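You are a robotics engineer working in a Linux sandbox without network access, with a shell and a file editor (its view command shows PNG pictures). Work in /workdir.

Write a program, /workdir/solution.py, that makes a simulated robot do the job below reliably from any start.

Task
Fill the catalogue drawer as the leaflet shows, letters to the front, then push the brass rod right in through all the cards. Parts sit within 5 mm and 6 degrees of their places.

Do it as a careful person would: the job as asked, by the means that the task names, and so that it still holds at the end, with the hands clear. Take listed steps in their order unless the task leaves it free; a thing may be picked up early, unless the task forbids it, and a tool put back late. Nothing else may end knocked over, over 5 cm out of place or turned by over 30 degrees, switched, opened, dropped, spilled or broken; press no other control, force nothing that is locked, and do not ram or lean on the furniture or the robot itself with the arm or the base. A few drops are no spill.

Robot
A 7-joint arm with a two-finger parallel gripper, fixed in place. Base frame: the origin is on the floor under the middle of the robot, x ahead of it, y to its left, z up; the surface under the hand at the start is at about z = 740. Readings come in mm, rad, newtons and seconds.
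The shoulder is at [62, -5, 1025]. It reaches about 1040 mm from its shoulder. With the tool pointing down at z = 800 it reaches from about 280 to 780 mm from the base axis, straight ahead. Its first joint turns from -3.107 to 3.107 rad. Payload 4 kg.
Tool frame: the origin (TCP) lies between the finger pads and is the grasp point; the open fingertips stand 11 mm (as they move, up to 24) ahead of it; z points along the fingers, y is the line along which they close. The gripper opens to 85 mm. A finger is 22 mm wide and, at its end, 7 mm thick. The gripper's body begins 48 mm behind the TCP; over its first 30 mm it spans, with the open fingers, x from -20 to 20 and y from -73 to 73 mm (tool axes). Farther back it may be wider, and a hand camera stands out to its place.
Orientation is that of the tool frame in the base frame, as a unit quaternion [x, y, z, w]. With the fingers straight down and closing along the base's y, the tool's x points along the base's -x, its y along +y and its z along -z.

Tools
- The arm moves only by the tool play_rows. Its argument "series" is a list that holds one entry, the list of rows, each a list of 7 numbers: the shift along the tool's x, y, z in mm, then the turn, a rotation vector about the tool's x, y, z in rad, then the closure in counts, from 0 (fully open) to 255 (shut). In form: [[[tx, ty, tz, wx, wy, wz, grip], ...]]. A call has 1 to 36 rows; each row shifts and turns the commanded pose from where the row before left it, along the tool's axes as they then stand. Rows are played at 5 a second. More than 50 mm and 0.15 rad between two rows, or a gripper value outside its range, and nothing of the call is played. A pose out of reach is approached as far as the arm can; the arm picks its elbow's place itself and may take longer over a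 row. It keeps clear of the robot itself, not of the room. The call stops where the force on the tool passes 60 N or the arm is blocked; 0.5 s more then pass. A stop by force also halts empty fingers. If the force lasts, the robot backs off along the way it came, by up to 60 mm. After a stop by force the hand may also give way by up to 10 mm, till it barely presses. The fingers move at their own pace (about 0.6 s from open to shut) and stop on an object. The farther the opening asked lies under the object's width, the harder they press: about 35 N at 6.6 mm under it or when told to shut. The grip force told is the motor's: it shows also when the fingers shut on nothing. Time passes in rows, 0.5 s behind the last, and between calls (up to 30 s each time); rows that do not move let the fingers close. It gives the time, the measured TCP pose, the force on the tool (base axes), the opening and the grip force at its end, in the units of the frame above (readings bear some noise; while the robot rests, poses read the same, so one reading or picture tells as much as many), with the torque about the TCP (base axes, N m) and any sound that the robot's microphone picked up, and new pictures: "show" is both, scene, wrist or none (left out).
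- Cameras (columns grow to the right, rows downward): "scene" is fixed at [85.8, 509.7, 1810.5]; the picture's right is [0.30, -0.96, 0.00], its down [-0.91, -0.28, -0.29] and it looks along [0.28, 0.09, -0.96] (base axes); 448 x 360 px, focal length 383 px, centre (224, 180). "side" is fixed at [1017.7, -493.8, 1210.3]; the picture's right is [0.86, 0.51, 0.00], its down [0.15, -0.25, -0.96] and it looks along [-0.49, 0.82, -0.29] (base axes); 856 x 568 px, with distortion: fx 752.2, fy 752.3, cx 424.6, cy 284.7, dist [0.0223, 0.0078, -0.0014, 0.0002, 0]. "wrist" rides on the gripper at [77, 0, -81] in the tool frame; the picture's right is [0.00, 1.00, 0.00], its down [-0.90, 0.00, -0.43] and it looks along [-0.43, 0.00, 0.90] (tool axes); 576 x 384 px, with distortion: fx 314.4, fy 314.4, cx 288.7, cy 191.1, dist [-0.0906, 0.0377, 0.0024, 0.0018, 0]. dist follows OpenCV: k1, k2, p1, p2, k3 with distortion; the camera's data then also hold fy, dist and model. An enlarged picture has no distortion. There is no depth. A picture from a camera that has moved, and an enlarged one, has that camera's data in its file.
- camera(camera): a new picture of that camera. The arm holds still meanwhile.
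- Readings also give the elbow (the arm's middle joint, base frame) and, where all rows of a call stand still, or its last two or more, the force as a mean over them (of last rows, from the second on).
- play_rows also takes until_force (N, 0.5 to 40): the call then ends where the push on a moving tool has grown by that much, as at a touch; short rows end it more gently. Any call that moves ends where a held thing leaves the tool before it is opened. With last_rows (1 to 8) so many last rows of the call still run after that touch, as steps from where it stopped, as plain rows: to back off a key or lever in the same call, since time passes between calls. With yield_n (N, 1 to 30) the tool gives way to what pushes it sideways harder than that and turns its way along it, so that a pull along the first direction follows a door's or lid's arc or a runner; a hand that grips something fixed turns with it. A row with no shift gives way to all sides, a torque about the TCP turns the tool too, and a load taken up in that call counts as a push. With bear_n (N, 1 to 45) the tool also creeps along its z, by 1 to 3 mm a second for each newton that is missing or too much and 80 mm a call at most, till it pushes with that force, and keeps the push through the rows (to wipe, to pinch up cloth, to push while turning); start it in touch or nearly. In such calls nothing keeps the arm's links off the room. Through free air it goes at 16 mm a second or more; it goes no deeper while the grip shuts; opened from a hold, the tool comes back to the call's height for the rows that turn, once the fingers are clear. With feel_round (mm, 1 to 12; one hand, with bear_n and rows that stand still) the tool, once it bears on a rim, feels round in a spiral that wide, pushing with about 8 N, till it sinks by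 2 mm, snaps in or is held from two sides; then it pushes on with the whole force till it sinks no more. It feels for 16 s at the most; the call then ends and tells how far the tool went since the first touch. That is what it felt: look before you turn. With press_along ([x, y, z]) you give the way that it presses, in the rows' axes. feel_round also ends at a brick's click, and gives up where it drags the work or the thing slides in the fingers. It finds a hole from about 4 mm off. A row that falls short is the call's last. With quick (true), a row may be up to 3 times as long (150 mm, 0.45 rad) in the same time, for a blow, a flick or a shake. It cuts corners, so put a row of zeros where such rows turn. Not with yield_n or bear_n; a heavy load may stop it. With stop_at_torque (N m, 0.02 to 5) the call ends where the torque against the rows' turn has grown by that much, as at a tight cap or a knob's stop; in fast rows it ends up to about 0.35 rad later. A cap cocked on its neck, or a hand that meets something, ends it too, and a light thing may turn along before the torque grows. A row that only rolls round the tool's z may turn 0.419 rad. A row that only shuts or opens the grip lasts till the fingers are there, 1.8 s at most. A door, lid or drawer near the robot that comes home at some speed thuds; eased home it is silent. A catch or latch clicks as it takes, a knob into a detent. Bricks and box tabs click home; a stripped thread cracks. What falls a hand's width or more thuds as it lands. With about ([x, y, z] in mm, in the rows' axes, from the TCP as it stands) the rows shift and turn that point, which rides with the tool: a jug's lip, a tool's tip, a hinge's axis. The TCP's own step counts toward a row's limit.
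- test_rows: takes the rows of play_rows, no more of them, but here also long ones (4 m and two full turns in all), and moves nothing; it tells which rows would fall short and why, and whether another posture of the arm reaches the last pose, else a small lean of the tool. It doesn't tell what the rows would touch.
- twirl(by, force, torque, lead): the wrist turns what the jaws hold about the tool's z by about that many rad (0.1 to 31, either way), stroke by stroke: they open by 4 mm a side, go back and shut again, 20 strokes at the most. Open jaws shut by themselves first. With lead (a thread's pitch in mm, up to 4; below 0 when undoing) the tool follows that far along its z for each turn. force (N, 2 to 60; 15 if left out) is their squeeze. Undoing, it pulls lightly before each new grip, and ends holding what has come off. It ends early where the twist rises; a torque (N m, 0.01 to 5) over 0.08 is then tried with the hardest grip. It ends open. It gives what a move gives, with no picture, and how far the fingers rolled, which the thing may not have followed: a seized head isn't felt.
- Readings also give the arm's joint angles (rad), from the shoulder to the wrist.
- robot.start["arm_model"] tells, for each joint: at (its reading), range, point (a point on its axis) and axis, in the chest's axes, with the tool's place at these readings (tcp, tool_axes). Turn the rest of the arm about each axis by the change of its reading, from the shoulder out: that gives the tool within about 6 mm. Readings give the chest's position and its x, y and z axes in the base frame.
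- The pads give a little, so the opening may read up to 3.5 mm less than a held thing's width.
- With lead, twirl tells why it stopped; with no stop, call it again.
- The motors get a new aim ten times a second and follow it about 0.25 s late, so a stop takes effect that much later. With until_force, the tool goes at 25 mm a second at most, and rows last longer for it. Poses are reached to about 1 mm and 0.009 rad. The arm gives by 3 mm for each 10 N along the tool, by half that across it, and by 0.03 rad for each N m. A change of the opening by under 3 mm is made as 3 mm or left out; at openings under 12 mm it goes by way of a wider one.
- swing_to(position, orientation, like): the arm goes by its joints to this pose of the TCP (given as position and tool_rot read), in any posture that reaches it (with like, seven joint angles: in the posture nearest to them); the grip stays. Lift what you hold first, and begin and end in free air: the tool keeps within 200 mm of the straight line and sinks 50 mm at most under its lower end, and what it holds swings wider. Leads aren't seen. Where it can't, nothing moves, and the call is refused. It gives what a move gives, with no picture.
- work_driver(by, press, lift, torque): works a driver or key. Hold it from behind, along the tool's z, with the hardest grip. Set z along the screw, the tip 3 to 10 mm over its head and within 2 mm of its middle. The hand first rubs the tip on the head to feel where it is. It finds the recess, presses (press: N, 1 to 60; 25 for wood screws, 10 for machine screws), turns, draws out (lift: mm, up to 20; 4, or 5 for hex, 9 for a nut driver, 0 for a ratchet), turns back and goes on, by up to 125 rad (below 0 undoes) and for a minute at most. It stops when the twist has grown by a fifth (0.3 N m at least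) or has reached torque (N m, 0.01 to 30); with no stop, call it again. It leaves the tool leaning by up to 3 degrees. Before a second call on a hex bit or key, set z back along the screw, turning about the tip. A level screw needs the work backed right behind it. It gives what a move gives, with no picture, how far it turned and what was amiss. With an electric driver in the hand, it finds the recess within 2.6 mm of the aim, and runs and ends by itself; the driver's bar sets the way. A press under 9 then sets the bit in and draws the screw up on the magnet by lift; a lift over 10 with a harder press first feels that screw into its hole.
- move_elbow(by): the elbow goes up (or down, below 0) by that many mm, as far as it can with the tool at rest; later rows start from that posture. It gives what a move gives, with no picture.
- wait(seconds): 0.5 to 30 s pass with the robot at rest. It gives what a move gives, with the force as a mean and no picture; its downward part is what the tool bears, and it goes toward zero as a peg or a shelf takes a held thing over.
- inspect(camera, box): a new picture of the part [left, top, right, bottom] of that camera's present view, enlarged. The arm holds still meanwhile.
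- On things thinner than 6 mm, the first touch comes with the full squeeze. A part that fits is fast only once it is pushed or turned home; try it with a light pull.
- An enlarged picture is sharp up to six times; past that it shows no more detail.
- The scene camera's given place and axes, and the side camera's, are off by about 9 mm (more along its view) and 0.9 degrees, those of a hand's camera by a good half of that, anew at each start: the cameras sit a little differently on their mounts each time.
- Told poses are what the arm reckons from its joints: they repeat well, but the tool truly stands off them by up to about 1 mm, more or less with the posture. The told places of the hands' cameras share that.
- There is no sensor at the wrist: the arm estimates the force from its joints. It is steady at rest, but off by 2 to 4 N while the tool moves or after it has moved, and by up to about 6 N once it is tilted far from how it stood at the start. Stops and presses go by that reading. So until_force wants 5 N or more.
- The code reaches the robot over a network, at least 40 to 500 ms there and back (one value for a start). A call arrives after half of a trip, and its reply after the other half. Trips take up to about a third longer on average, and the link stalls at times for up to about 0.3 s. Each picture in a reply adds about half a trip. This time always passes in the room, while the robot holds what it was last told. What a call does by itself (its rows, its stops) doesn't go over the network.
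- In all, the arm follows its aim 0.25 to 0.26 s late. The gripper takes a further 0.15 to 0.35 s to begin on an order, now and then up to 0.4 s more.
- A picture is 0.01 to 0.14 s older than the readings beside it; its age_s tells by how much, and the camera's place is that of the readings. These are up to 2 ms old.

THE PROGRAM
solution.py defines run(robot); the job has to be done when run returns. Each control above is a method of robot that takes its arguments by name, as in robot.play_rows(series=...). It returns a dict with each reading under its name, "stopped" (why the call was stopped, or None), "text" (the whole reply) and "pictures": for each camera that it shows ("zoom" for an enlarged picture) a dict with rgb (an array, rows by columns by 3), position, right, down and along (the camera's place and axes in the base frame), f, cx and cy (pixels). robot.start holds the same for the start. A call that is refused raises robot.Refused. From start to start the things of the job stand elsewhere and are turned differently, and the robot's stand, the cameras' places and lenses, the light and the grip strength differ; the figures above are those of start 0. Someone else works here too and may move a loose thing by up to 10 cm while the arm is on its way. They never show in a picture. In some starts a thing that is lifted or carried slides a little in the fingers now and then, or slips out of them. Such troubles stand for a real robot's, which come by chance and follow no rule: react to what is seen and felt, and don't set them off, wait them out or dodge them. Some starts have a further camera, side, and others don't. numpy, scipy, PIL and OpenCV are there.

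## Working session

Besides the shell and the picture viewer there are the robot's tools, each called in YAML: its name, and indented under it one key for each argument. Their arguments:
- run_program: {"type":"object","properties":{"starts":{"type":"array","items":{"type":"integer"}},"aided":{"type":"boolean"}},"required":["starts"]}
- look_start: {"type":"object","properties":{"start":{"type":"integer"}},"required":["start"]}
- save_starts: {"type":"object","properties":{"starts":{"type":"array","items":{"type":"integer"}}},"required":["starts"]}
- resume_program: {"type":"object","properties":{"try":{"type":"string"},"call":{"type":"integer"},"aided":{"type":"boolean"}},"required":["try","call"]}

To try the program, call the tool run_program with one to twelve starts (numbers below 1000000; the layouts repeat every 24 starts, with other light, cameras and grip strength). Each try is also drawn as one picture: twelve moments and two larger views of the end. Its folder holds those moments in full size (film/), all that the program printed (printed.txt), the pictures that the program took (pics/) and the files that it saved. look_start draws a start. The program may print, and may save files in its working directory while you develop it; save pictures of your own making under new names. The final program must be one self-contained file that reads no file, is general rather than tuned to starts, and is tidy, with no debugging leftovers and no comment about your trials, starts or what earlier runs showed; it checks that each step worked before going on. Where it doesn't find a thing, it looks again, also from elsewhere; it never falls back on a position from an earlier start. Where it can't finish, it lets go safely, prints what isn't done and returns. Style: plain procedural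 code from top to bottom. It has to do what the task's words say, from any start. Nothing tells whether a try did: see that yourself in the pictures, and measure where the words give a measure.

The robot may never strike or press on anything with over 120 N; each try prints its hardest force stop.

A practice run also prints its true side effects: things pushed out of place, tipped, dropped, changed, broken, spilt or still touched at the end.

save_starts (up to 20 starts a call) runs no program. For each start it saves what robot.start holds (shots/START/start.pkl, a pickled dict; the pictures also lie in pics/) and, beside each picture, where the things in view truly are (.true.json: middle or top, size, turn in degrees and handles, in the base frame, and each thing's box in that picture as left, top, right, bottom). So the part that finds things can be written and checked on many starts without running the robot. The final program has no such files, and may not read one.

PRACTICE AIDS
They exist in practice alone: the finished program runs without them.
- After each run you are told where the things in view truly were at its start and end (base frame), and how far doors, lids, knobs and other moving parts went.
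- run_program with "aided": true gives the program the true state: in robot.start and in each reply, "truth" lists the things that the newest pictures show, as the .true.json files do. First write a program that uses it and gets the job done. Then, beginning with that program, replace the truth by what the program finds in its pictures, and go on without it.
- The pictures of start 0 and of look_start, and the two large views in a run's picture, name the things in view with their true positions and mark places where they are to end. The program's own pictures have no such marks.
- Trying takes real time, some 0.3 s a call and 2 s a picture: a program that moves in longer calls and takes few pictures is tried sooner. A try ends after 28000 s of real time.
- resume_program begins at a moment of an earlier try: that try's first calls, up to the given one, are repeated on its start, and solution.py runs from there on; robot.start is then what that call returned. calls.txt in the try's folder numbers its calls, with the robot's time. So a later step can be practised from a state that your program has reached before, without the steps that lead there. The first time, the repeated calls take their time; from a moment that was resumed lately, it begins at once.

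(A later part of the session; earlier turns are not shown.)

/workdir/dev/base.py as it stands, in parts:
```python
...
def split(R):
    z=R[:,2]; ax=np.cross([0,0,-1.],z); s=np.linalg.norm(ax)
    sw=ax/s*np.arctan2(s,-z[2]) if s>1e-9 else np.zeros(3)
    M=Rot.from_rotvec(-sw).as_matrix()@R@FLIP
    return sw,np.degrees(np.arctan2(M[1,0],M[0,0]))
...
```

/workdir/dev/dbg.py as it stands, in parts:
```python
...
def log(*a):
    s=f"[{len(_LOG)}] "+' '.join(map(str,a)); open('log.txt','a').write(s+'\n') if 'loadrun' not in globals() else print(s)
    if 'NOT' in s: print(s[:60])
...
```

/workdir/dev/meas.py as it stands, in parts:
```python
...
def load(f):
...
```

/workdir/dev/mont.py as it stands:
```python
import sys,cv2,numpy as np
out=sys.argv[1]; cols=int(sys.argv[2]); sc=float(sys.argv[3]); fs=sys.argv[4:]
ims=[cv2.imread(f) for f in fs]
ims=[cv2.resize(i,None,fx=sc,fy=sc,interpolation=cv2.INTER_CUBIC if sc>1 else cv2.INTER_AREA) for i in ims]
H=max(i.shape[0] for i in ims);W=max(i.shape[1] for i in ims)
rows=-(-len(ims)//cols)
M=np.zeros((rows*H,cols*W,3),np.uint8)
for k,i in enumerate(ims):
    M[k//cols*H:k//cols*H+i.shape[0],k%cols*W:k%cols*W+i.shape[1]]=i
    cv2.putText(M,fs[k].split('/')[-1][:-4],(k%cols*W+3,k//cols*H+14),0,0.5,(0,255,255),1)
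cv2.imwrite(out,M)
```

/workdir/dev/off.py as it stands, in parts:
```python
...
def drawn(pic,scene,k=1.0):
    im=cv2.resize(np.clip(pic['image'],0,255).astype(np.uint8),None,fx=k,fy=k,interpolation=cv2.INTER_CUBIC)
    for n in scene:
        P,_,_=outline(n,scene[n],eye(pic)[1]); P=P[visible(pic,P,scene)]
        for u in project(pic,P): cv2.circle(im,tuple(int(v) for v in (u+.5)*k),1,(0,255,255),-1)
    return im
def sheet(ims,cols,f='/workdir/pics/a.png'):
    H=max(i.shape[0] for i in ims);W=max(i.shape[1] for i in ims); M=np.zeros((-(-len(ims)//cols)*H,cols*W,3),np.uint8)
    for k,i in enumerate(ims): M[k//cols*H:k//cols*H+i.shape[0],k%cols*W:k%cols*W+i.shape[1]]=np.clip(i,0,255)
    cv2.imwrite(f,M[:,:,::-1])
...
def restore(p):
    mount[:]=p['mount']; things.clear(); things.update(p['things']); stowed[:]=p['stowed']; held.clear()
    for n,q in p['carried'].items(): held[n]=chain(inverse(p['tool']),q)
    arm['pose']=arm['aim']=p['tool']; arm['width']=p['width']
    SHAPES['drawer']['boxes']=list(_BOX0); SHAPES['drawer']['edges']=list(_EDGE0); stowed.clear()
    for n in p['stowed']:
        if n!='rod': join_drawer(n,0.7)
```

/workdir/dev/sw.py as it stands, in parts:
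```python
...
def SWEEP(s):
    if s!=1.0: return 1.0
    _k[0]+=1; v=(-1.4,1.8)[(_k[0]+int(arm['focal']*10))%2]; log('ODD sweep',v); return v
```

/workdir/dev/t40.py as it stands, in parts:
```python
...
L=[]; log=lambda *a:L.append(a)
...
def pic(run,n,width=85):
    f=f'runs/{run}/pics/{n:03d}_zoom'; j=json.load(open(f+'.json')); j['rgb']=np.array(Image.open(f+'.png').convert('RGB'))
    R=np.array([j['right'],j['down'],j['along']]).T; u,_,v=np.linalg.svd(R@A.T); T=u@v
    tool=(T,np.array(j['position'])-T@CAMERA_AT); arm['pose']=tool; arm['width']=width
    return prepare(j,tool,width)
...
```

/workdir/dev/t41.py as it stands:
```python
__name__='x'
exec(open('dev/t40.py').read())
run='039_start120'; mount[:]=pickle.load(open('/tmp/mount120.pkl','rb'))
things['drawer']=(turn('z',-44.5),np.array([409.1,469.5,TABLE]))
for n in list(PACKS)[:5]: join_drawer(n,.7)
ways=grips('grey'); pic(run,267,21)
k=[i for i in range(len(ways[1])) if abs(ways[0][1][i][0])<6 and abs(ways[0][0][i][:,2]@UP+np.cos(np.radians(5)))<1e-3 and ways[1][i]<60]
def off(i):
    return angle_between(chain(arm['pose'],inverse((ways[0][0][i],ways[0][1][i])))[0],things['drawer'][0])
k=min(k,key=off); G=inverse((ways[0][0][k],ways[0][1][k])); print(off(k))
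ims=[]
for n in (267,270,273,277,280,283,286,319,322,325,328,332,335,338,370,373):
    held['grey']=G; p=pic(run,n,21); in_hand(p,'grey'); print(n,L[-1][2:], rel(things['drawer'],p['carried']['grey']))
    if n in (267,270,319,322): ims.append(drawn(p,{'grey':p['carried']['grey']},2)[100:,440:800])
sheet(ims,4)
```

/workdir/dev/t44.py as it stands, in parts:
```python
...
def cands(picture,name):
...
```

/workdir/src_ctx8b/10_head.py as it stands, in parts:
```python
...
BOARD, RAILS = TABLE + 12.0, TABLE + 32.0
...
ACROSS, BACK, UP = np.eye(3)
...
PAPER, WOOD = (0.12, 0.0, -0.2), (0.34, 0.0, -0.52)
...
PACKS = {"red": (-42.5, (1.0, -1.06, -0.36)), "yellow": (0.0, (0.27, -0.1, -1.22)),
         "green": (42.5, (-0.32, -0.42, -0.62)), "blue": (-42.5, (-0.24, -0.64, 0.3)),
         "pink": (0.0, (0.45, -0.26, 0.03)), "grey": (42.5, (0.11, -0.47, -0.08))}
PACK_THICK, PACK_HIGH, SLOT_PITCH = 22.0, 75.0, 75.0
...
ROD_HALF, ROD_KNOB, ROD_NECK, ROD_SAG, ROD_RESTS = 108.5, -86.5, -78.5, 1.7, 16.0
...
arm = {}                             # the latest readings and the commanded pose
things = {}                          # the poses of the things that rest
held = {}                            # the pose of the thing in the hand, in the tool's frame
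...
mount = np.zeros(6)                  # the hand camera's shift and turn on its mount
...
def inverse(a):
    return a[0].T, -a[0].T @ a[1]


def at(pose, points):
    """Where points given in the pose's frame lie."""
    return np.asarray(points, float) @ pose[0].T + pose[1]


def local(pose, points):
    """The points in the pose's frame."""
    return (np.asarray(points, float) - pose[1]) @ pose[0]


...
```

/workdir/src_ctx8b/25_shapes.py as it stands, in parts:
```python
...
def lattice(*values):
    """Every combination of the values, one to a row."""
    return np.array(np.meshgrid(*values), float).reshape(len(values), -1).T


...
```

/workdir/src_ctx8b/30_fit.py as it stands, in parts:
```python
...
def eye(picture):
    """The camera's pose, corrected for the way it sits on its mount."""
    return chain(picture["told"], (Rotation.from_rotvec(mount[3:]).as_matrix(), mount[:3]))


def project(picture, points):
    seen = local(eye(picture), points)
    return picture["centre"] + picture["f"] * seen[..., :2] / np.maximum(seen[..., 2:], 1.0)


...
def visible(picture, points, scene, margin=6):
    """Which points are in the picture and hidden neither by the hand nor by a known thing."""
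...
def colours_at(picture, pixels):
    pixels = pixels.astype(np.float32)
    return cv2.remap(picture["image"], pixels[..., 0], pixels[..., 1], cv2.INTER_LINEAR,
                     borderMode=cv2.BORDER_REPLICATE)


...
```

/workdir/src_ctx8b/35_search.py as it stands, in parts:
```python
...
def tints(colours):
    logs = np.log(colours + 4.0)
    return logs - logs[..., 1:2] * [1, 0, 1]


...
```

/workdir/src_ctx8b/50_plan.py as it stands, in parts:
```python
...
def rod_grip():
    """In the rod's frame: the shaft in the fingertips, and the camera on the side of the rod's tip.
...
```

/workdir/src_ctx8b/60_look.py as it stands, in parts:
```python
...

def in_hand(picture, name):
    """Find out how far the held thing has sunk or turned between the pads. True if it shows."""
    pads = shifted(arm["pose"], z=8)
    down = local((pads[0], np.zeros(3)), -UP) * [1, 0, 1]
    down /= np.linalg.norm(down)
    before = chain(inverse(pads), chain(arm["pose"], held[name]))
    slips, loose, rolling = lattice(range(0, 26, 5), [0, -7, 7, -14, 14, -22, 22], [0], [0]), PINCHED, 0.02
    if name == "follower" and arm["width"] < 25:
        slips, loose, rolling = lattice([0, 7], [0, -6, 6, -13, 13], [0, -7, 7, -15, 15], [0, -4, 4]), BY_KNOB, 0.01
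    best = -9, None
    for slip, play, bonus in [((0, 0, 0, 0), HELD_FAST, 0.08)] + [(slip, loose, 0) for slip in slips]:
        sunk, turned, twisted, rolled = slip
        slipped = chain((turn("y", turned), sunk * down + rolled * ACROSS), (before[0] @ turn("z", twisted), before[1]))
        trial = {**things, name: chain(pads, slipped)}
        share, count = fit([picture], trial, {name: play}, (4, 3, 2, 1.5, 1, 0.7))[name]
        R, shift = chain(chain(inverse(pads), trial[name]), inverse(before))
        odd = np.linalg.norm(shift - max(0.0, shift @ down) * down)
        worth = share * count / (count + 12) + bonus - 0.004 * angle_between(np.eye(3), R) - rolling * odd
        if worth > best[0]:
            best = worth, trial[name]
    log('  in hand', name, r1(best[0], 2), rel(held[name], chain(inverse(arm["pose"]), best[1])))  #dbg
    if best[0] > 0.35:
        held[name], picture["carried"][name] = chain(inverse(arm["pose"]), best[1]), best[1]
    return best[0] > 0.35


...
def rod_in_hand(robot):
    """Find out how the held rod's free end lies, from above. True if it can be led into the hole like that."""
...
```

View /workdir/pics/a.png

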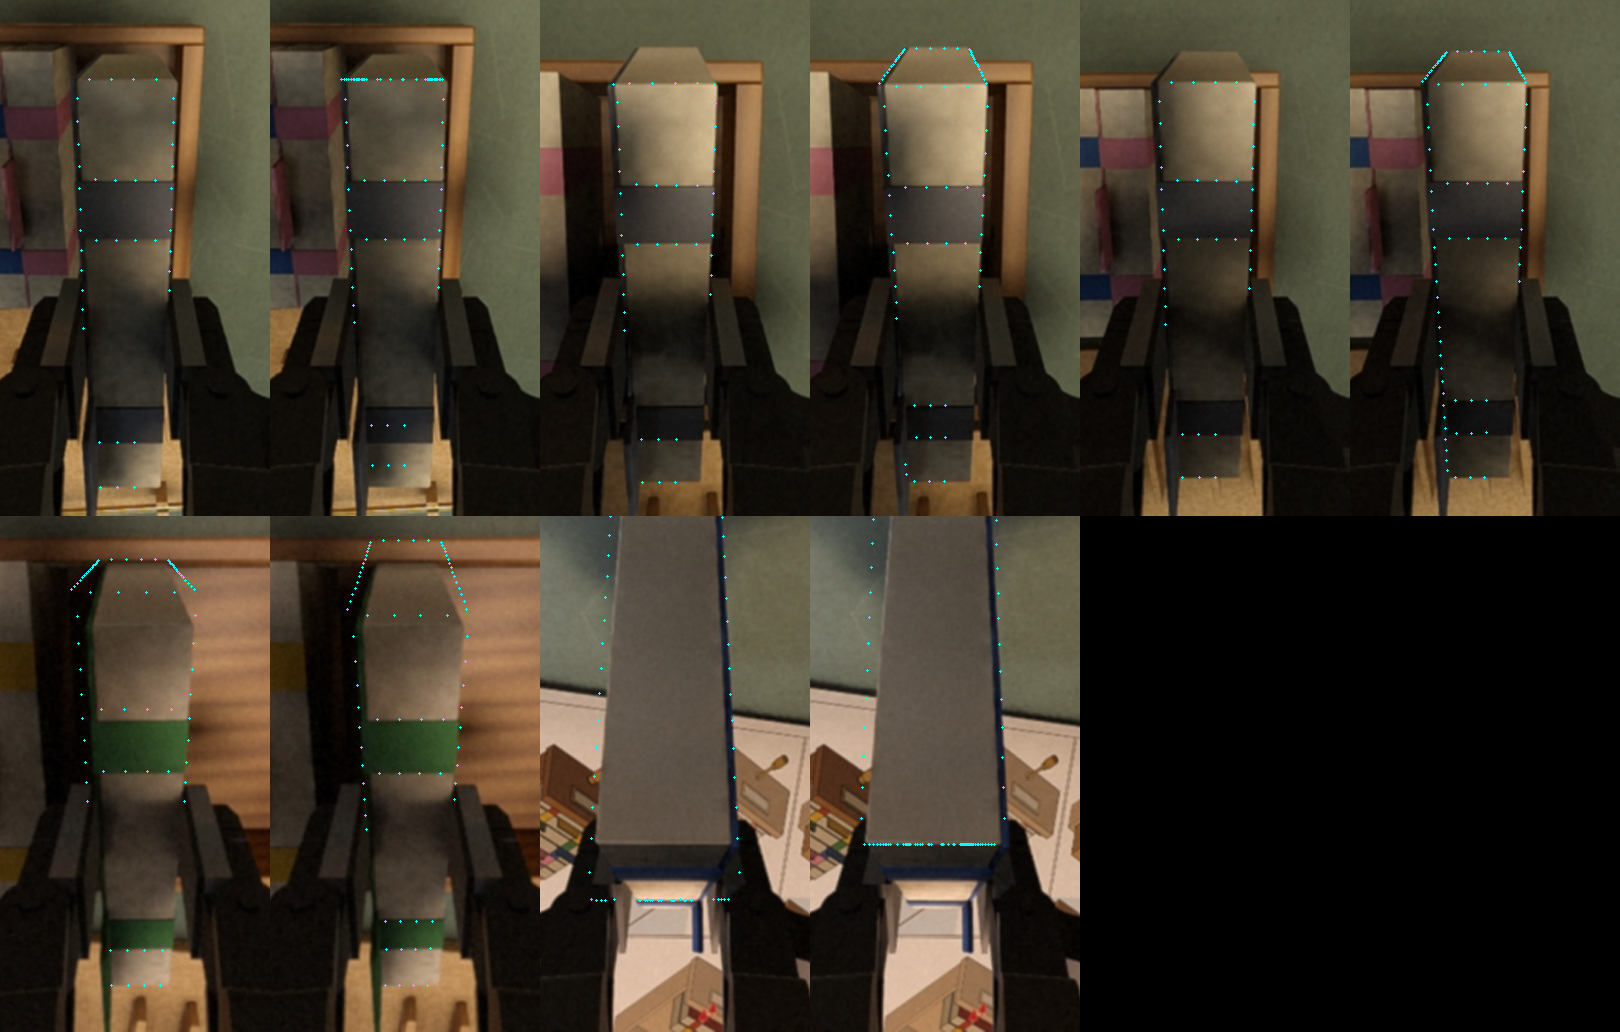

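```bash
cd /workdir && cat > dev/t47.py <<'E'
exec(open('dev/off.py').read())
R=pickle.load(open('dev/cands.pkl','rb'))
def old(c): return c['share']*c['count']/(c['count']+12)+c['bonus']-.004*c['angle']-.02*c['odd']
def steps(picture,name,scene):
    inside=np.array([-38.5,-29.5,29.5,38.5]); outside=np.array([-43.5,-24.5,24.5,43.5])
    pts=[at(scene[name],lattice([-3,0,3],xs,[PACK_HIGH+.3])[:,[1,0,2]]) for xs in (inside,outside)]
    shown=(visible(picture,pts[0],scene)&visible(picture,pts[1],scene)).reshape(4,3).all(1)
    a,b=(np.log(colours_at(picture,project(picture,p).reshape(4,3,2)).mean(1)+4).mean(1) for p in pts)
    return np.where(shown,b-a,np.nan)
for a,w,C in R:
    if a[2] not in PACKS: continue
    p=pickle.load(open(a[0]+f'/snap{a[1]:03d}.pkl','rb')); p['image']=p['image'].astype(np.float32); restore(p)
    top=max(map(old,C))
    for c in C: c['steps']=steps(p,a[2],{a[2]:c['pose']}) if old(c)>top-.3 else np.zeros(4)
pickle.dump(R,open('dev/cands2.pkl','wb'))
E
time python dev/t47.py; cat > dev/t48.py <<'E'
exec(open('dev/off.py').read())
R=[r for r in pickle.load(open('dev/cands2.pkl','rb')) if r[0][2] in PACKS]
def old(c): return c['share']*c['count']/(c['count']+12)+c['bonus']-.004*c['angle']-.02*c['odd']
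def new(c): return old(c)-.1*np.sum(c['steps']<.08)
def d(c): return f"s{c['sunk']:.0f} a{c['angle']:.0f} o{c['odd']:.1f} {c['share']}/{c['count']} {old(c):.2f} {c['steps'].round(1)}"
for n in PACKS:
    S=np.array([max(C,key=old)['steps'] for a,w,C in R if a[2]==n and w<25])
    print(n,np.isnan(S).mean(0).round(2),np.nanpercentile(S,[2,50],axis=0).round(2).tolist())
ims=[]
for a,w,C in sorted(R,key=lambda r:r[0]):
    o,n=max(C,key=old),max(C,key=new)
    if np.linalg.norm(o['pose'][1]-n['pose'][1])>1.5 or (old(o)>.35)!=(new(n)>.35):
        print(a[0][5:],a[1:],round(w),'|',d(o),'|',d(n))
        if len(ims)<18:
            p=pickle.load(open(a[0]+f'/snap{a[1]:03d}.pkl','rb')); p['image']=p['image'].astype(np.float32); restore(p); p['carried']={}
            ims+=[drawn(p,{a[2]:c['pose']},1.1)[40:,230:410] for c in (o,n)]
M=[]
for a,w,C in R:
    b=max(C,key=new)
    if b['sunk']>9 and b['share']>.6:
        M.append(float(round(new(b)-max(new(c) for c in C if np.linalg.norm(c['pose'][1]-b['pose'][1])>6),2)))
print(sorted(M))
sheet(ims,8)
E
python dev/t48.py
```

```text
red [0.03 0.01 0.09 0.52] [[0.59, 0.33, 0.46, 0.48], [0.8, 0.59, 0.66, 0.99]]
yellow [0.   0.   0.07 0.41] [[0.31, 0.17, 0.12, 0.31], [0.48, 0.36, 0.34, 0.6]]
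green [0.05 0.01 0.08 0.51] [[0.58, 0.27, 0.38, 0.06], [0.77, 0.59, 0.67, 0.93]]
blue [0.01 0.01 0.13 0.6 ] [[0.17, -0.31, -0.79, -1.12], [0.76, 0.69, 0.65, 0.85]]
pink [0.02 0.   0.04 0.26] [[0.01, -0.35, -0.28, 0.2], [0.16, -0.05, 0.03, 0.32]]
grey [0.07 0.   0.07 0.54] [[0.25, 0.05, -0.25, 0.22], [0.48, 0.36, 0.43, 0.62]]
023_start37 (55, 'grey') 22 | s0 a3 o0.7 0.95/42 0.71 [ 0.5  0.4 -0.8  0.2] | s7 a15 o1.6 0.85/66 0.63 [0.5 0.4 0.6 0.7]
023_start37 (56, 'grey') 22 | s3 a2 o0.2 0.95/42 0.73 [ 0.5  0.2 -0.7  0.8] | s10 a11 o1.6 0.84/67 0.64 [0.5 0.2 0.8 0.6]
026_start63 (41, 'green') 22 | s10 a1 o0.7 0.58/39 0.42 [ 0.6  0.6 -1.  -0.1] | s19 a9 o1.5 0.61/47 0.42 [0.8 0.6 0.6 1. ]
027_start66 (33, 'blue') 2 | s-1 a3 o0.7 0.67/37 0.48 [-0.  -0.3  nan  nan] | s-1 a3 o0.7 0.67/37 0.48 [-0.  -0.3  nan  nan]
027_start66 (35, 'blue') 2 | s-0 a0 o0.9 0.47/26 0.38 [ 0.2 -0.5  nan  nan] | s-0 a0 o0.9 0.47/26 0.38 [ 0.2 -0.5  nan  nan]
027_start66 (38, 'blue') 2 | s18 a0 o0.0 0.52/29 0.37 [ 0.4 -0.1  nan  nan] | s18 a0 o0.0 0.52/29 0.37 [ 0.4 -0.1  nan  nan]
027_start67 (69, 'grey') 22 | s-0 a0 o0.3 0.89/34 0.73 [-0.2  0.6 -0.2  nan] | s-0 a2 o0.3 0.99/31 0.70 [-0.2  0.6  nan  nan]
028_start75 (39, 'pink') 22 | s-0 a0 o0.8 0.64/37 0.55 [ 0.2 -0.1 -0.   0.4] | s-0 a0 o0.8 0.64/37 0.55 [ 0.2 -0.1 -0.   0.4]
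033_start83 (49, 'blue') 22 | s-1 a5 o0.6 0.84/59 0.66 [ 0. -0.  0. -0.] | s1 a0 o0.5 0.72/53 0.66 [ 0.  -0.2  0.8 -0.1]
033_start87 (61, 'pink') 22 | s1 a1 o0.5 0.84/45 0.65 [ 0.2 -0.2  0.1  nan] | s-5 a9 o5.1 0.9/50 0.59 [ 0.2 -0.3  nan  nan]
033_start88 (62, 'grey') 22 | s12 a10 o1.3 0.92/73 0.72 [ 0.  0. -0. -0.] | s1 a0 o0.7 0.78/55 0.71 [ 0.1  0.7 -0.   0.1]
033_start90 (88, 'pink') 22 | s-2 a0 o2.7 0.72/48 0.52 [ 0.1 -0.  -0.2  0.3] | s-2 a0 o2.7 0.72/48 0.52 [ 0.1 -0.  -0.2  0.3]
036_start94 (37, 'blue') 22 | s8 a15 o0.3 0.91/40 0.63 [ 1.   1.  -0.8  0.3] | s19 a0 o0.8 0.74/58 0.60 [1.  1.  0.7 0.8]
036_start94 (39, 'blue') 22 | s0 a0 o0.2 0.88/37 0.74 [ 0.7  0.7 -0.8 -0.5] | s10 a15 o2.3 0.83/62 0.59 [0.7 0.7 0.7 0.7]
036_start94 (40, 'blue') 22 | s0 a1 o0.7 0.93/40 0.70 [ 0.6  0.5 -0.8 -1.6] | s10 a16 o2.0 0.82/62 0.58 [0.6 0.6 0.9 0.8]
038_start107 (40, 'yellow') 22 | s0 a0 o0.1 0.07/4 0.09 [-0. -0.  0. -0.] | s4 a23 o0.9 0.36/11 0.06 [nan nan nan nan]
[0.01, 0.03, 0.05, 0.06, 0.09, 0.11, 0.15, 0.17, 0.17, 0.17, 0.22, 0.24]
real	0m7.496s
user	0m6.631s
sys	0m0.701s
```

View /workdir/pics/a.png

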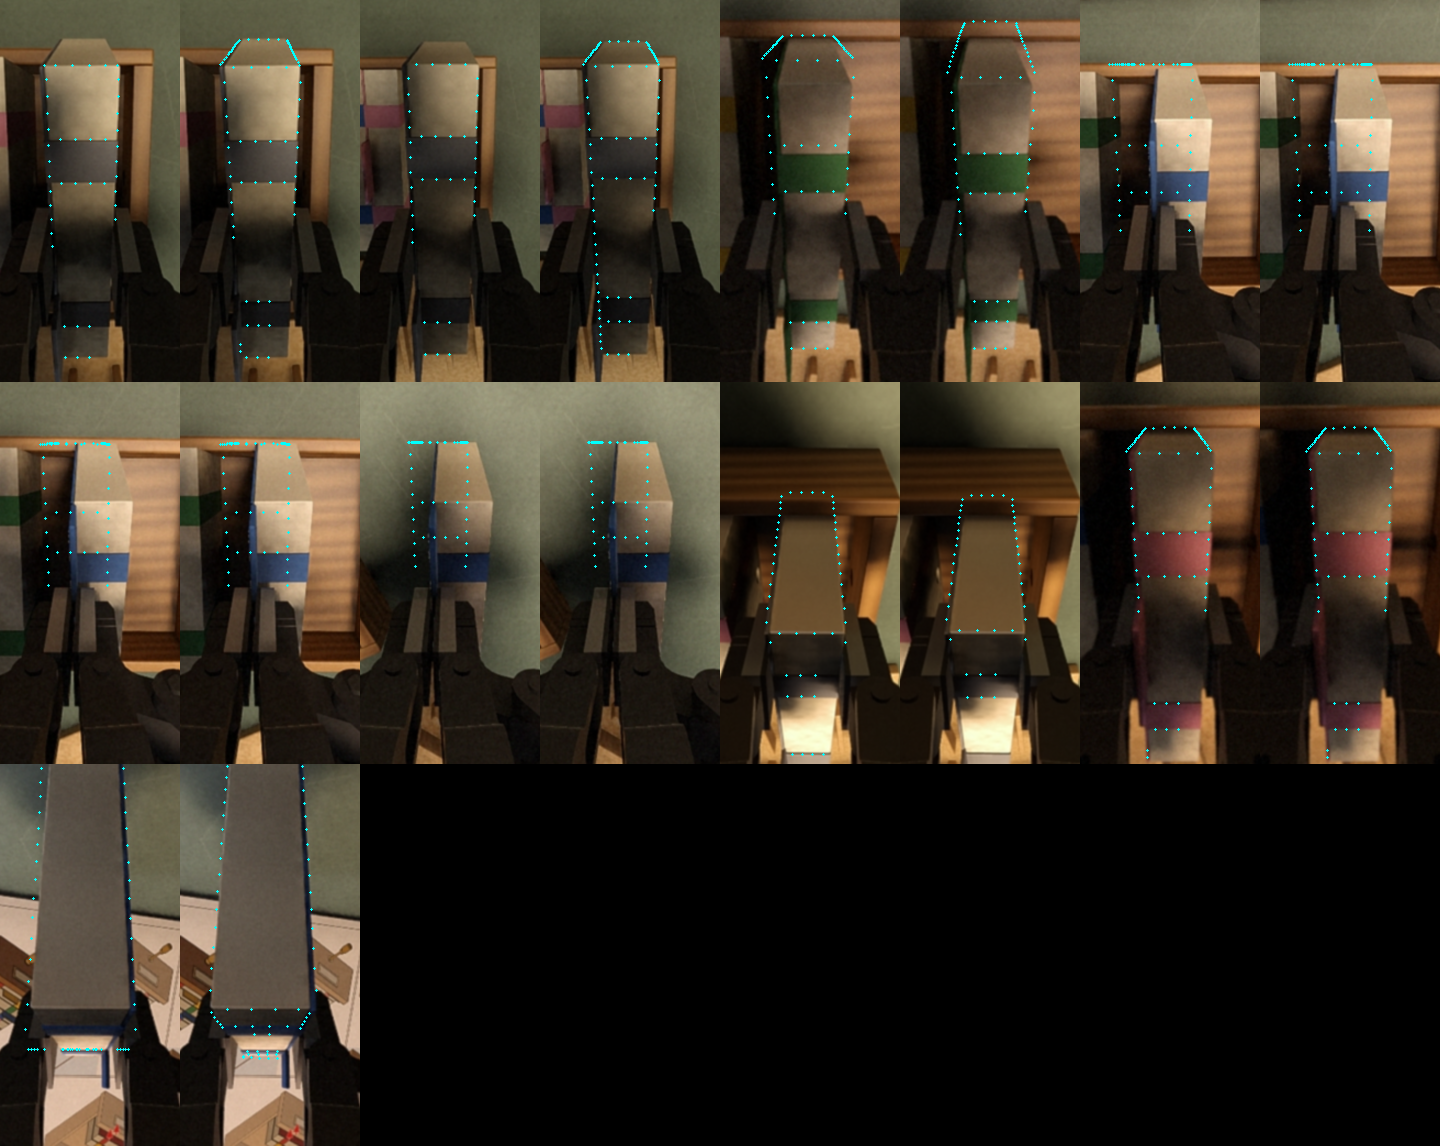

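```bash
cd /workdir && cat > dev/t49.py <<'E'
exec(open('dev/off.py').read())
R=[r for r in pickle.load(open('dev/cands.pkl','rb')) if r[0][2] in PACKS]
def old(c): return c['share']*c['count']/(c['count']+12)+c['bonus']-.004*c['angle']-.02*c['odd']
def band_steps(picture, name, pose):
    edges = lattice([-41, -27, 27, 41], [-3, 0, 3], [PACK_HIGH + 0.3])
    inward = 2.5 * np.sign(34 * np.sign(edges[:, :1]) - edges[:, :1]) * ACROSS
    sides = at(pose, [edges + inward, edges - inward])
    shown = visible(picture, sides.reshape(-1, 3), {name: pose}).reshape(-1, 4).all(0)
    band, paper = tints(colours_at(picture, project(picture, sides)).reshape(2, 3, 4, 3).mean(1))
    expected = np.subtract(PACKS[name][1], PAPER)
    weights = expected * [1, 0.15, 1]
    return np.where(shown,(band - paper) @ weights / (expected @ weights),np.nan)
for a,w,C in R:
    p=pickle.load(open(a[0]+f'/snap{a[1]:03d}.pkl','rb')); p['image']=p['image'].astype(np.float32); restore(p)
    top=max(map(old,C))
    for c in C: c['steps']=band_steps(p,a[2],c['pose']) if old(c)>top-.4 else np.zeros(4)
def new(c): return old(c)-.1*np.nansum(np.clip(1-c['steps']/.4,0,2))
def d(c): return f"s{c['sunk']:.0f} a{c['angle']:.0f} o{c['odd']:.1f} {c['share']}/{c['count']} {old(c):.2f} {c['steps'].round(1)}"
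for n in PACKS:
    S=np.array([max(C,key=new)['steps'] for a,w,C in R if a[2]==n and 18<w<25])
    print(n,np.nanpercentile(S,[2,10,50],axis=0).round(2).tolist())
for a,w,C in sorted(R,key=lambda r:r[0]):
    o,n=max(C,key=old),max(C,key=new)
    if w>5 and (np.linalg.norm(o['pose'][1]-n['pose'][1])>1.5 or (old(o)>.35)!=(new(n)>.35)):
        print(a[0][5:],a[1:],round(w),'|',d(o),'|',d(n),round(new(n),2))
    if a[0].endswith('023_start37') and a[1]==54:
        for c in sorted(C,key=new)[::-1][:8]: print('     ',d(c),round(new(c),2))
M=[]
for a,w,C in R:
    b=max(C,key=new)
    if b['sunk']>9 and b['share']>.6:
        M.append(float(round(new(b)-max(new(c) for c in C if np.linalg.norm(c['pose'][1]-b['pose'][1])>6),2)))
print(sorted(M))
E
python dev/t49.py
```

```text
red [[0.88, 0.86, 0.95, 0.76], [0.94, 0.89, 1.0, 0.99], [1.03, 0.98, 1.08, 1.08]]
yellow [[0.85, 0.9, 0.92, 0.77], [0.98, 0.99, 0.99, 1.0], [1.12, 1.08, 1.07, 1.05]]
green [[0.94, 0.91, 0.92, 0.84], [1.02, 0.98, 1.02, 0.98], [1.13, 1.1, 1.09, 1.09]]
blue [[0.77, 0.88, 0.92, 0.57], [1.04, 1.06, 1.25, 1.22], [1.33, 1.32, 1.36, 1.38]]
pink [[1.02, 1.01, 1.05, 1.05], [1.09, 1.06, 1.15, 1.14], [1.3, 1.23, 1.26, 1.27]]
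grey [[0.6, 0.69, 0.64, 1.29], [1.09, 0.87, 1.1, 1.44], [1.31, 1.16, 1.31, 1.59]]
023_start37 (54, 'grey') 22 | s8 a13 o0.5 0.88/38 0.61 [ 1.2  1.1 -1.9  1. ] | s19 a7 o0.5 0.71/55 0.54 [1.1 0.2 1.4 1.8] 0.5
      s19 a7 o0.5 0.71/55 0.54 [1.1 0.2 1.4 1.8] 0.5
      s16 a0 o1.4 0.65/50 0.49 [1.3 1.2 1.3 1.7] 0.49
      s17 a1 o1.1 0.63/50 0.48 [1.3 1.2 1.3 1.8] 0.48
      s16 a0 o1.5 0.61/47 0.46 [1.3 1.2 1.3 1.7] 0.46
      s8 a13 o0.5 0.88/38 0.61 [ 1.2  1.1 -1.9  1. ] 0.41
      s11 a7 o0.6 0.76/54 0.58 [ 1.2  1.1 -0.1  0.2] 0.4
      s16 a7 o0.7 0.57/43 0.40 [1.1 1.  0.9 0.3] 0.37
      s4 a16 o0.1 0.75/33 0.48 [ 1.2  1.2 -0.3  nan] 0.31
023_start37 (55, 'grey') 22 | s0 a3 o0.7 0.95/42 0.71 [ 1.3  1.2 -1.9  1.4] | s7 a15 o1.6 0.85/66 0.63 [1.3 1.2 1.5 1.6] 0.63
023_start37 (56, 'grey') 22 | s3 a2 o0.2 0.95/42 0.73 [ 1.4  1.  -1.6  1.8] | s10 a11 o1.6 0.84/67 0.64 [1.4 1.  1.8 1.4] 0.64
026_start63 (41, 'green') 22 | s10 a1 o0.7 0.58/39 0.42 [ 0.6  1.1 -1.1 -0.1] | s19 a9 o1.5 0.61/47 0.42 [1.2 1.1 1.1 1.1] 0.42
027_start67 (69, 'grey') 22 | s-0 a0 o0.3 0.89/34 0.73 [ 0.1  1.4 -0.1  nan] | s-0 a2 o0.3 0.99/31 0.70 [0.2 1.3 nan nan] 0.65
031_start77 (22, 'blue') 22 | s-0 a1 o0.4 0.88/55 0.71 [ 0.  -0.  -0.1  0.1] | s5 a7 o0.0 0.65/14 0.32 [nan nan nan nan] 0.32
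033_start83 (49, 'blue') 22 | s-1 a5 o0.6 0.84/59 0.66 [ 0. -0.  0. -0.] | s1 a0 o0.5 0.72/53 0.66 [ 0.1 -0.1  0.5  0. ] 0.35
033_start88 (62, 'grey') 22 | s12 a10 o1.3 0.92/73 0.72 [-0.  0. -0. -0.] | s1 a0 o0.7 0.78/55 0.71 [0.1 0.9 0.1 0.2] 0.49
036_start94 (37, 'blue') 22 | s8 a15 o0.3 0.91/40 0.63 [ 1.4  1.4 -1.4  0.5] | s19 a0 o0.8 0.74/58 0.60 [1.4 1.4 1.4 1.4] 0.6
036_start94 (38, 'blue') 22 | s0 a0 o0.3 0.89/38 0.75 [ 1.   1.1 -1.3 -0.4] | s12 a15 o2.0 0.72/55 0.49 [1.  1.1 1.4 1.3] 0.49
036_start94 (39, 'blue') 22 | s0 a0 o0.2 0.88/37 0.74 [ 1.   1.1 -1.3  0.5] | s10 a15 o2.3 0.83/62 0.59 [1.1 1.1 1.3 1.3] 0.59
036_start94 (40, 'blue') 22 | s0 a1 o0.7 0.93/40 0.70 [ 1.   1.1 -1.3 -0.3] | s10 a16 o2.0 0.82/62 0.58 [1.  1.1 1.4 1.3] 0.58
038_start107 (40, 'yellow') 22 | s0 a0 o0.1 0.07/4 0.09 [-0. -0.  0. -0.] | s4 a23 o0.9 0.36/11 0.06 [nan nan nan nan] 0.06
[0.01, 0.03, 0.05, 0.11, 0.13, 0.14, 0.17, 0.18, 0.22, 0.24, 0.27, 0.29, 0.41]
```

```bash
cd /workdir && cp -r src src_ctx9a && cat > /tmp/e.py <<'E'
import re
f='src/60_look.py'; s=open(f).read()
s=s.replace('''def in_hand(picture, name):
''','''def band_error(picture, name, pose):
    """How ill the bands on a pack's top suit the picture: 1 for each edge that is missing, 2 if it is reversed.

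    By its edges alone, a pack that has sunk between the pads looks much like one that has turned.
    """
    edges = lattice([-41, -27, 27, 41], [-3, 0, 3], [PACK_HIGH + 0.3]).reshape(3, 4, 3)
    inward = np.outer([2.5, -2.5, 2.5, -2.5], ACROSS)
    sides, sights = at(pose, [edges + inward, edges - inward]), local(pose, eye(picture)[1]) - edges[1]
    shown = visible(picture, sides.reshape(-1, 3), {name: pose}).reshape(-1, 4).all(0)
    shown &= sights[:, 2] > 0.4 * np.linalg.norm(sights, axis=1)
    band, paper = (tints(colours_at(picture, project(picture, side)).mean(0)) for side in sides)
    expected = np.subtract(PACKS[name][1], PAPER)
    weights = expected * [1, 0.15, 1]
    return np.clip(1 - 2.5 * (band - paper) @ weights / (expected @ weights), 0, 2) @ shown


def in_hand(picture, name):
''')
s=s.replace(''' - rolling * odd
        if worth > best[0]:''',''' - rolling * odd
        if name in PACKS:
            worth -= 0.12 * band_error(picture, name, trial[name])
        if worth > best[0]:''')
open(f,'w').write(s)
E
python /tmp/e.py; diff src_ctx9a/60_look.py src/60_look.py | wc -l; cat > dev/t50.py <<'E'
exec(open('dev/off.py').read())
R=[r for r in pickle.load(open('dev/cands.pkl','rb')) if r[0][2] in PACKS]
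def old(c): return c['share']*c['count']/(c['count']+12)+c['bonus']-.004*c['angle']-.02*c['odd']
for a,w,C in R:
    p=pickle.load(open(a[0]+f'/snap{a[1]:03d}.pkl','rb')); p['image']=p['image'].astype(np.float32); restore(p)
    for c in C: c['b']=band_error(p,a[2],c['pose'])
def new(c): return old(c)-.12*c['b']
def d(c): return f"s{c['sunk']:.0f} a{c['angle']:.0f} o{c['odd']:.1f} {c['share']}/{c['count']} {old(c):.2f} b{c['b']:.1f}"
for a,w,C in sorted(R,key=lambda r:r[0]):
    o,n=max(C,key=old),max(C,key=new)
    if w>5 and (np.linalg.norm(o['pose'][1]-n['pose'][1])>1.5 or (old(o)>.35)!=(new(n)>.35) or n['b']>.5):
        print(a[0][5:],a[1:],round(w),'|',d(o),'|',d(n),round(new(n),2))
E
python dev/t50.py; python dev/t41.py
```

```text
20
023_start37 (54, 'grey') 22 | s8 a13 o0.5 0.88/38 0.61 b2.0 | s16 a0 o1.4 0.65/50 0.49 b0.0 0.49
023_start37 (55, 'grey') 22 | s0 a3 o0.7 0.95/42 0.71 b2.0 | s7 a15 o1.6 0.85/66 0.63 b0.0 0.63
023_start37 (56, 'grey') 22 | s3 a2 o0.2 0.95/42 0.73 b2.0 | s10 a11 o1.6 0.84/67 0.64 b0.0 0.64
026_start63 (41, 'green') 22 | s10 a1 o0.7 0.58/39 0.42 b3.3 | s19 a9 o1.5 0.61/47 0.42 b0.0 0.42
027_start67 (68, 'grey') 22 | s0 a0 o0.5 0.94/48 0.82 b0.6 | s0 a0 o0.5 0.94/48 0.82 b0.6 0.75
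027_start67 (69, 'grey') 22 | s-0 a0 o0.3 0.89/34 0.73 b0.8 | s-0 a2 o0.3 0.99/31 0.70 b0.5 0.64
036_start94 (37, 'blue') 22 | s8 a15 o0.3 0.91/40 0.63 b2.0 | s19 a0 o0.8 0.74/58 0.60 b0.0 0.6
036_start94 (38, 'blue') 22 | s0 a0 o0.3 0.89/38 0.75 b4.0 | s12 a15 o2.0 0.72/55 0.49 b0.0 0.49
036_start94 (39, 'blue') 22 | s0 a0 o0.2 0.88/37 0.74 b2.0 | s10 a15 o2.3 0.83/62 0.59 b0.0 0.59
036_start94 (40, 'blue') 22 | s0 a1 o0.7 0.93/40 0.70 b3.9 | s10 a16 o2.0 0.82/62 0.58 b0.0 0.58
036_start94 (41, 'blue') 22 | s0 a0 o0.5 0.97/41 0.82 b2.0 | s0 a0 o0.5 0.97/41 0.82 b2.0 0.58
0.17990142136105425
267 (0.61, ([0.4, -0.5, -20.4], [-0.0, -0.2, 0.0])) ([-0.4, 59.0, 100.6], [0.0, -0.3, -0.1])
270 (0.26, ([18.1, -0.5, -6.0], [0.0, -15.3, 0.0])) ([-10.7, 59.7, 53.1], [-0.1, 17.0, -0.2])
273 (0.43, ([15.4, -0.5, -9.6], [-0.0, -12.5, 0.0])) ([-0.0, 58.6, 121.5], [0.0, 0.5, -0.3])
277 (0.44, ([15.3, -0.5, -9.6], [-0.0, -12.4, 0.0])) ([-1.3, 59.4, 49.2], [0.2, -3.6, 0.2])
280 (0.43, ([15.2, -0.5, -9.7], [-0.0, -12.3, 0.0])) ([0.1, 58.6, 120.7], [-0.0, -0.3, 0.1])
283 (0.33, ([5.8, -0.2, -25.5], [-0.0, -1.8, 0.0])) ([-9.1, 59.7, 53.4], [0.1, 15.0, 0.1])
286 (0.42, ([6.7, -0.5, -28.1], [-0.0, -3.4, 0.0])) ([-123.0, 82.9, 29.4], [6.8, 7.0, -90.2])
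319 (0.62, ([0.6, -0.3, 0.2], [0.0, 0.0, 0.0])) ([-0.4, 58.9, 121.1], [0.0, 0.1, -0.1])
322 (0.77, ([4.8, -0.4, -11.5], [0.0, -1.6, 0.0])) ([-4.6, 59.1, 39.0], [0.1, 8.9, 0.2])
325 (0.67, ([3.2, -0.7, -10.4], [-0.1, -0.7, 0.1])) ([-16.8, 58.3, 112.5], [-0.0, 12.4, -0.2])
328 (0.57, ([3.9, -0.4, -11.1], [0.0, -1.0, 0.0])) ([-14.6, 60.0, 42.7], [0.1, 7.4, -0.2])
332 (0.65, ([3.1, -0.7, -10.4], [-0.1, -0.7, 0.1])) ([-17.4, 58.6, 113.5], [-0.1, 12.5, 0.2])
335 (0.56, ([-0.1, -0.6, -10.9], [-0.0, 2.4, 0.1])) ([-16.5, 60.2, 35.5], [0.2, 17.6, 0.5])
338 (0.75, ([3.2, -0.8, -16.4], [-0.1, 0.7, 0.1])) ([-122.8, 84.4, 31.2], [8.9, 8.2, -89.8])
370 (0.65, ([0.2, -0.3, -0.0], [0.0, -0.0, 0.0])) ([-0.6, 59.3, 120.4], [-0.1, -0.1, 0.0])
373 (0.77, ([1.2, -0.6, -5.3], [-0.0, -0.9, 0.0])) ([-0.3, 58.8, 25.6], [-0.0, 0.1, 0.0])
```

```bash
cd /workdir && cat > dev/t51.py <<'E'
exec(open('dev/t41.py').read().split('ims=[]')[0])
exec('def cands'+open('dev/t44.py').read().split('def cands')[1].split('def job')[0])
def old(c): return c['share']*c['count']/(c['count']+12)+c['bonus']-.004*c['angle']-.02*c['odd']
def d(c): return f"s{c['sunk']:.1f} a{c['angle']:.1f} o{c['odd']:.1f} {c['share']}/{c['count']} {old(c):.2f} b{c['b']:.1f}"
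ims=[]
for n in (319,370):
    held['grey']=G; p=pic(run,n,21); C=cands(p,'grey')
    for c in C: c['b']=band_error(p,'grey',c['pose'])
    C.sort(key=lambda c:-old(c)); print(n); seen=[]
    for c in C:
        if all(np.linalg.norm(c['pose'][1]-s['pose'][1])>1 for s in seen) and len(seen)<5: seen.append(c); print('  ',d(c))
    p['carried']={}
    if n==319: ims=[drawn(p,{'grey':c['pose']},2)[100:,440:800] for c in seen[:4]]
sheet(ims,4)
E
python dev/t51.py
```

```text
0.17990142136105425
319
   s-0.2 a0.0 o0.7 0.7/44 0.62 b0.0
   s-1.8 a2.5 o1.9 0.66/44 0.47 b0.0
   s1.2 a3.0 o0.4 0.57/38 0.41 b0.9
   s-3.8 a5.3 o4.1 0.63/38 0.38 b1.4
   s10.4 a3.3 o0.5 0.46/31 0.31 b3.9
370
   s0.0 a0.0 o0.3 0.72/48 0.65 b0.0
   s-2.8 a5.0 o3.0 0.88/54 0.64 b1.5
   s-0.7 a2.6 o1.1 0.66/44 0.49 b0.0
   s9.2 a8.5 o1.0 0.57/43 0.39 b3.1
   s11.6 a3.2 o0.3 0.47/32 0.32 b3.8
```

View /workdir/pics/a.png

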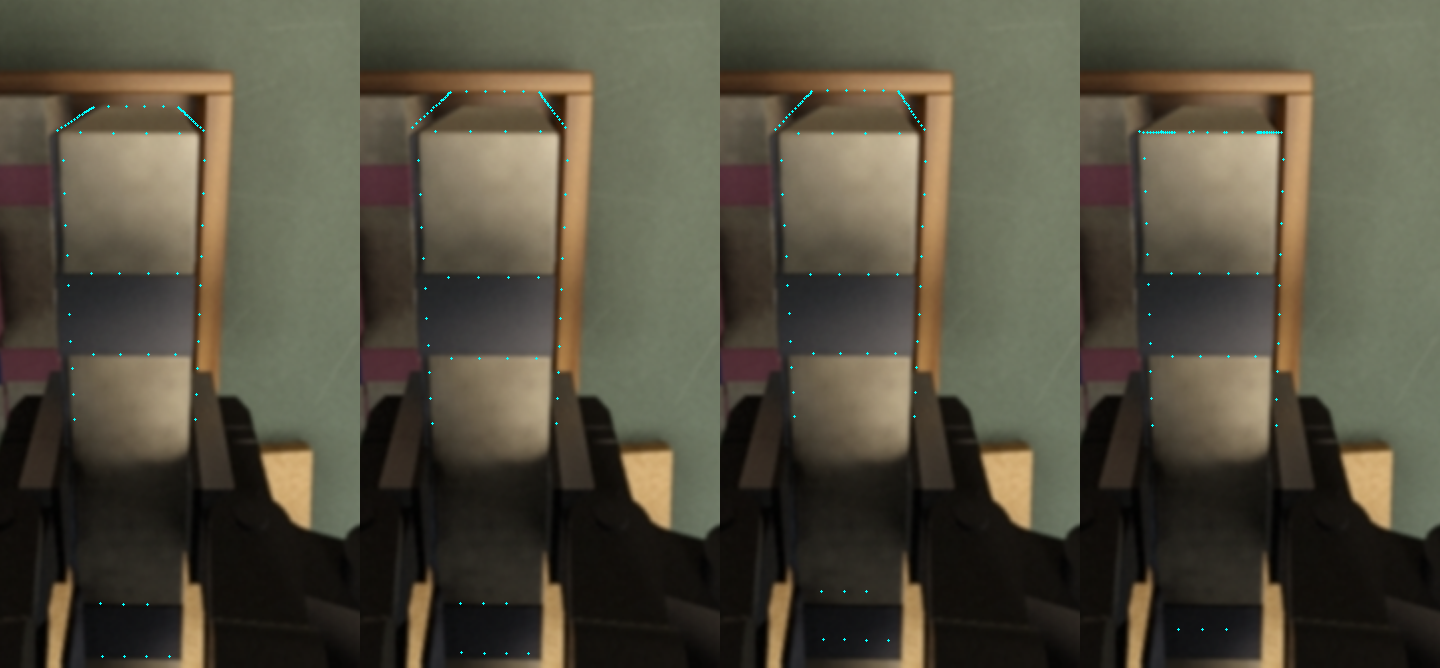

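```bash
cd /workdir && cat > dev/t52.py <<'E'
__name__='x'
exec(open('dev/t40.py').read())
run='039_start120'; mount[:]=pickle.load(open('/tmp/mount120.pkl','rb'))
things['rod']=(np.eye(3),np.array([0,0,BOARD+ROD_RESTS]))
for ns in ((510,511,512),(544,545,546)):
    held['rod']=inverse(rod_grip()); P=[pic(run,n,5) for n in ns]; it=iter(P)
    snap=lambda *a:next(it)
    print(rod_in_hand(None),L[-1],held['rod'][0][2,1].round(3)); print(arm['pose'][1].round(1))
    s=L[-2] if L[-1][0].startswith('  rod tip') else L[-1]; print(str(s)[:700])
E
python dev/t52.py; P=runs/039_start120/pics; python dev/mont.py pics/a.png 4 0.6 $P/507_zoom.png $P/510_zoom.png $P/512_zoom.png $P/532_zoom.png $P/541_zoom.png $P/544_zoom.png $P/546_zoom.png $P/499_zoom.png
```

```text
True ('  rod tip', [-0.8, 16.8], [0.0, 11.1]) -0.019
[384.6 446.7 785.1]
('  shaft', [[-0.8, -0.8, -0.8, -0.8, -0.8, -0.9, -0.9, -0.9, -0.9, -0.9, -0.9, -0.9, -0.9, -0.8, -0.8, -0.8, -0.8, -0.8], [40.4, 43.5, 46.6, 49.7, 52.7, 55.5, 58.5, 63.3, 66.2, 69.0, 71.8, 74.5, 77.3, 84.4, 87.1, 89.6, 92.2, 94.8], [3.5, 4.1, 4.9, 5.8, 6.1, 6.4, 6.8, 8.0, 8.6, 9.3, 9.7, 10.5, 10.8, 11.7, 12.4, 13.3, 13.7, 14.1]])
True ('  rod tip', [-0.8, 0.0], [0.0, 0.0]) 0.174
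[384.6 447.2 784.5]
('  shaft', [[-0.9, -0.8, -0.8, -0.8, -0.9, -0.9, -0.9, -0.9, -0.9, -0.9, -0.9, -0.9, -0.9, -0.8, -0.8, -0.8, -0.8, -0.8], [39.4, 42.6, 45.5, 48.5, 51.4, 54.4, 57.4, 62.3, 65.3, 68.3, 71.3, 74.2, 77.2, 85.1, 88.1, 91.1, 94.1, 97.0], [0.7, 1.2, 1.1, 1.2, 1.0, 0.8, 1.0, 1.0, 1.1, 1.2, 1.2, 1.0, 1.2, 1.1, 1.1, 0.8, 0.8, 1.0]])
```

View /workdir/pics/a.png

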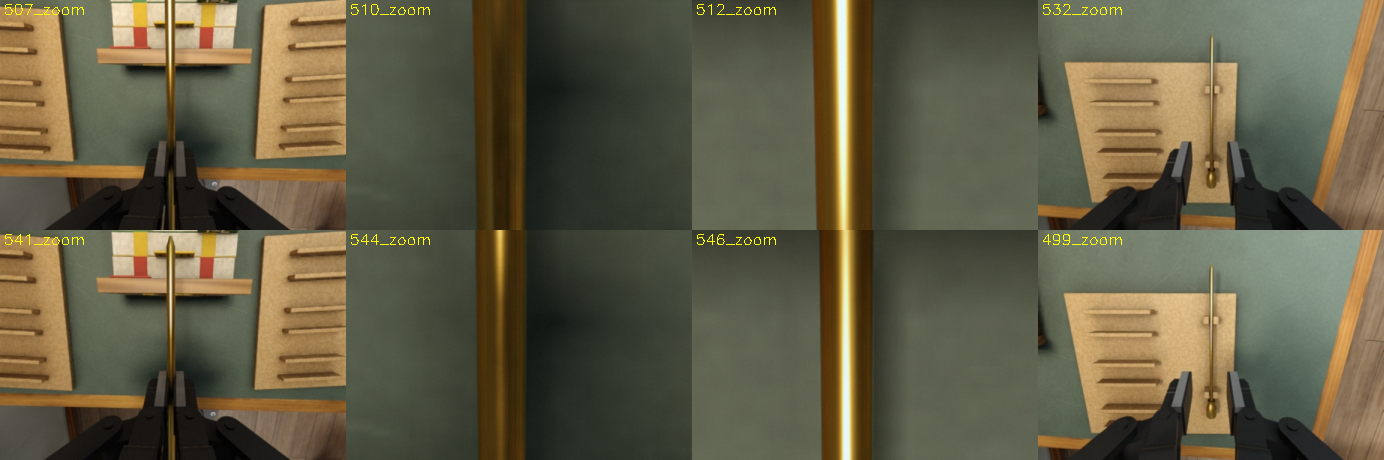

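```bash
cd /workdir && ./mk && awk 'length>120' solution.py | wc -l; grep -c "#dbg\|SWEEP" solution.py; diff final_v1.py solution.py; cp solution.py final_v2.py
```

```text
0
0
1485a1486,1501
> def band_error(picture, name, pose):
>     """How ill the bands on a pack's top suit the picture: 1 for each edge that is missing, 2 if it is reversed.
> 
>     By its edges alone, a pack that has sunk between the pads looks much like one that has turned.
>     """
>     edges = lattice([-41, -27, 27, 41], [-3, 0, 3], [PACK_HIGH + 0.3]).reshape(3, 4, 3)
>     inward = np.outer([2.5, -2.5, 2.5, -2.5], ACROSS)
>     sides, sights = at(pose, [edges + inward, edges - inward]), local(pose, eye(picture)[1]) - edges[1]
>     shown = visible(picture, sides.reshape(-1, 3), {name: pose}).reshape(-1, 4).all(0)
>     shown &= sights[:, 2] > 0.4 * np.linalg.norm(sights, axis=1)
>     band, paper = (tints(colours_at(picture, project(picture, side)).mean(0)) for side in sides)
>     expected = np.subtract(PACKS[name][1], PAPER)
>     weights = expected * [1, 0.15, 1]
>     return np.clip(1 - 2.5 * (band - paper) @ weights / (expected @ weights), 0, 2) @ shown
> 
> 
1503a1520,1521
>         if name in PACKS:
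>             worth -= 0.12 * band_error(picture, name, trial[name])
```

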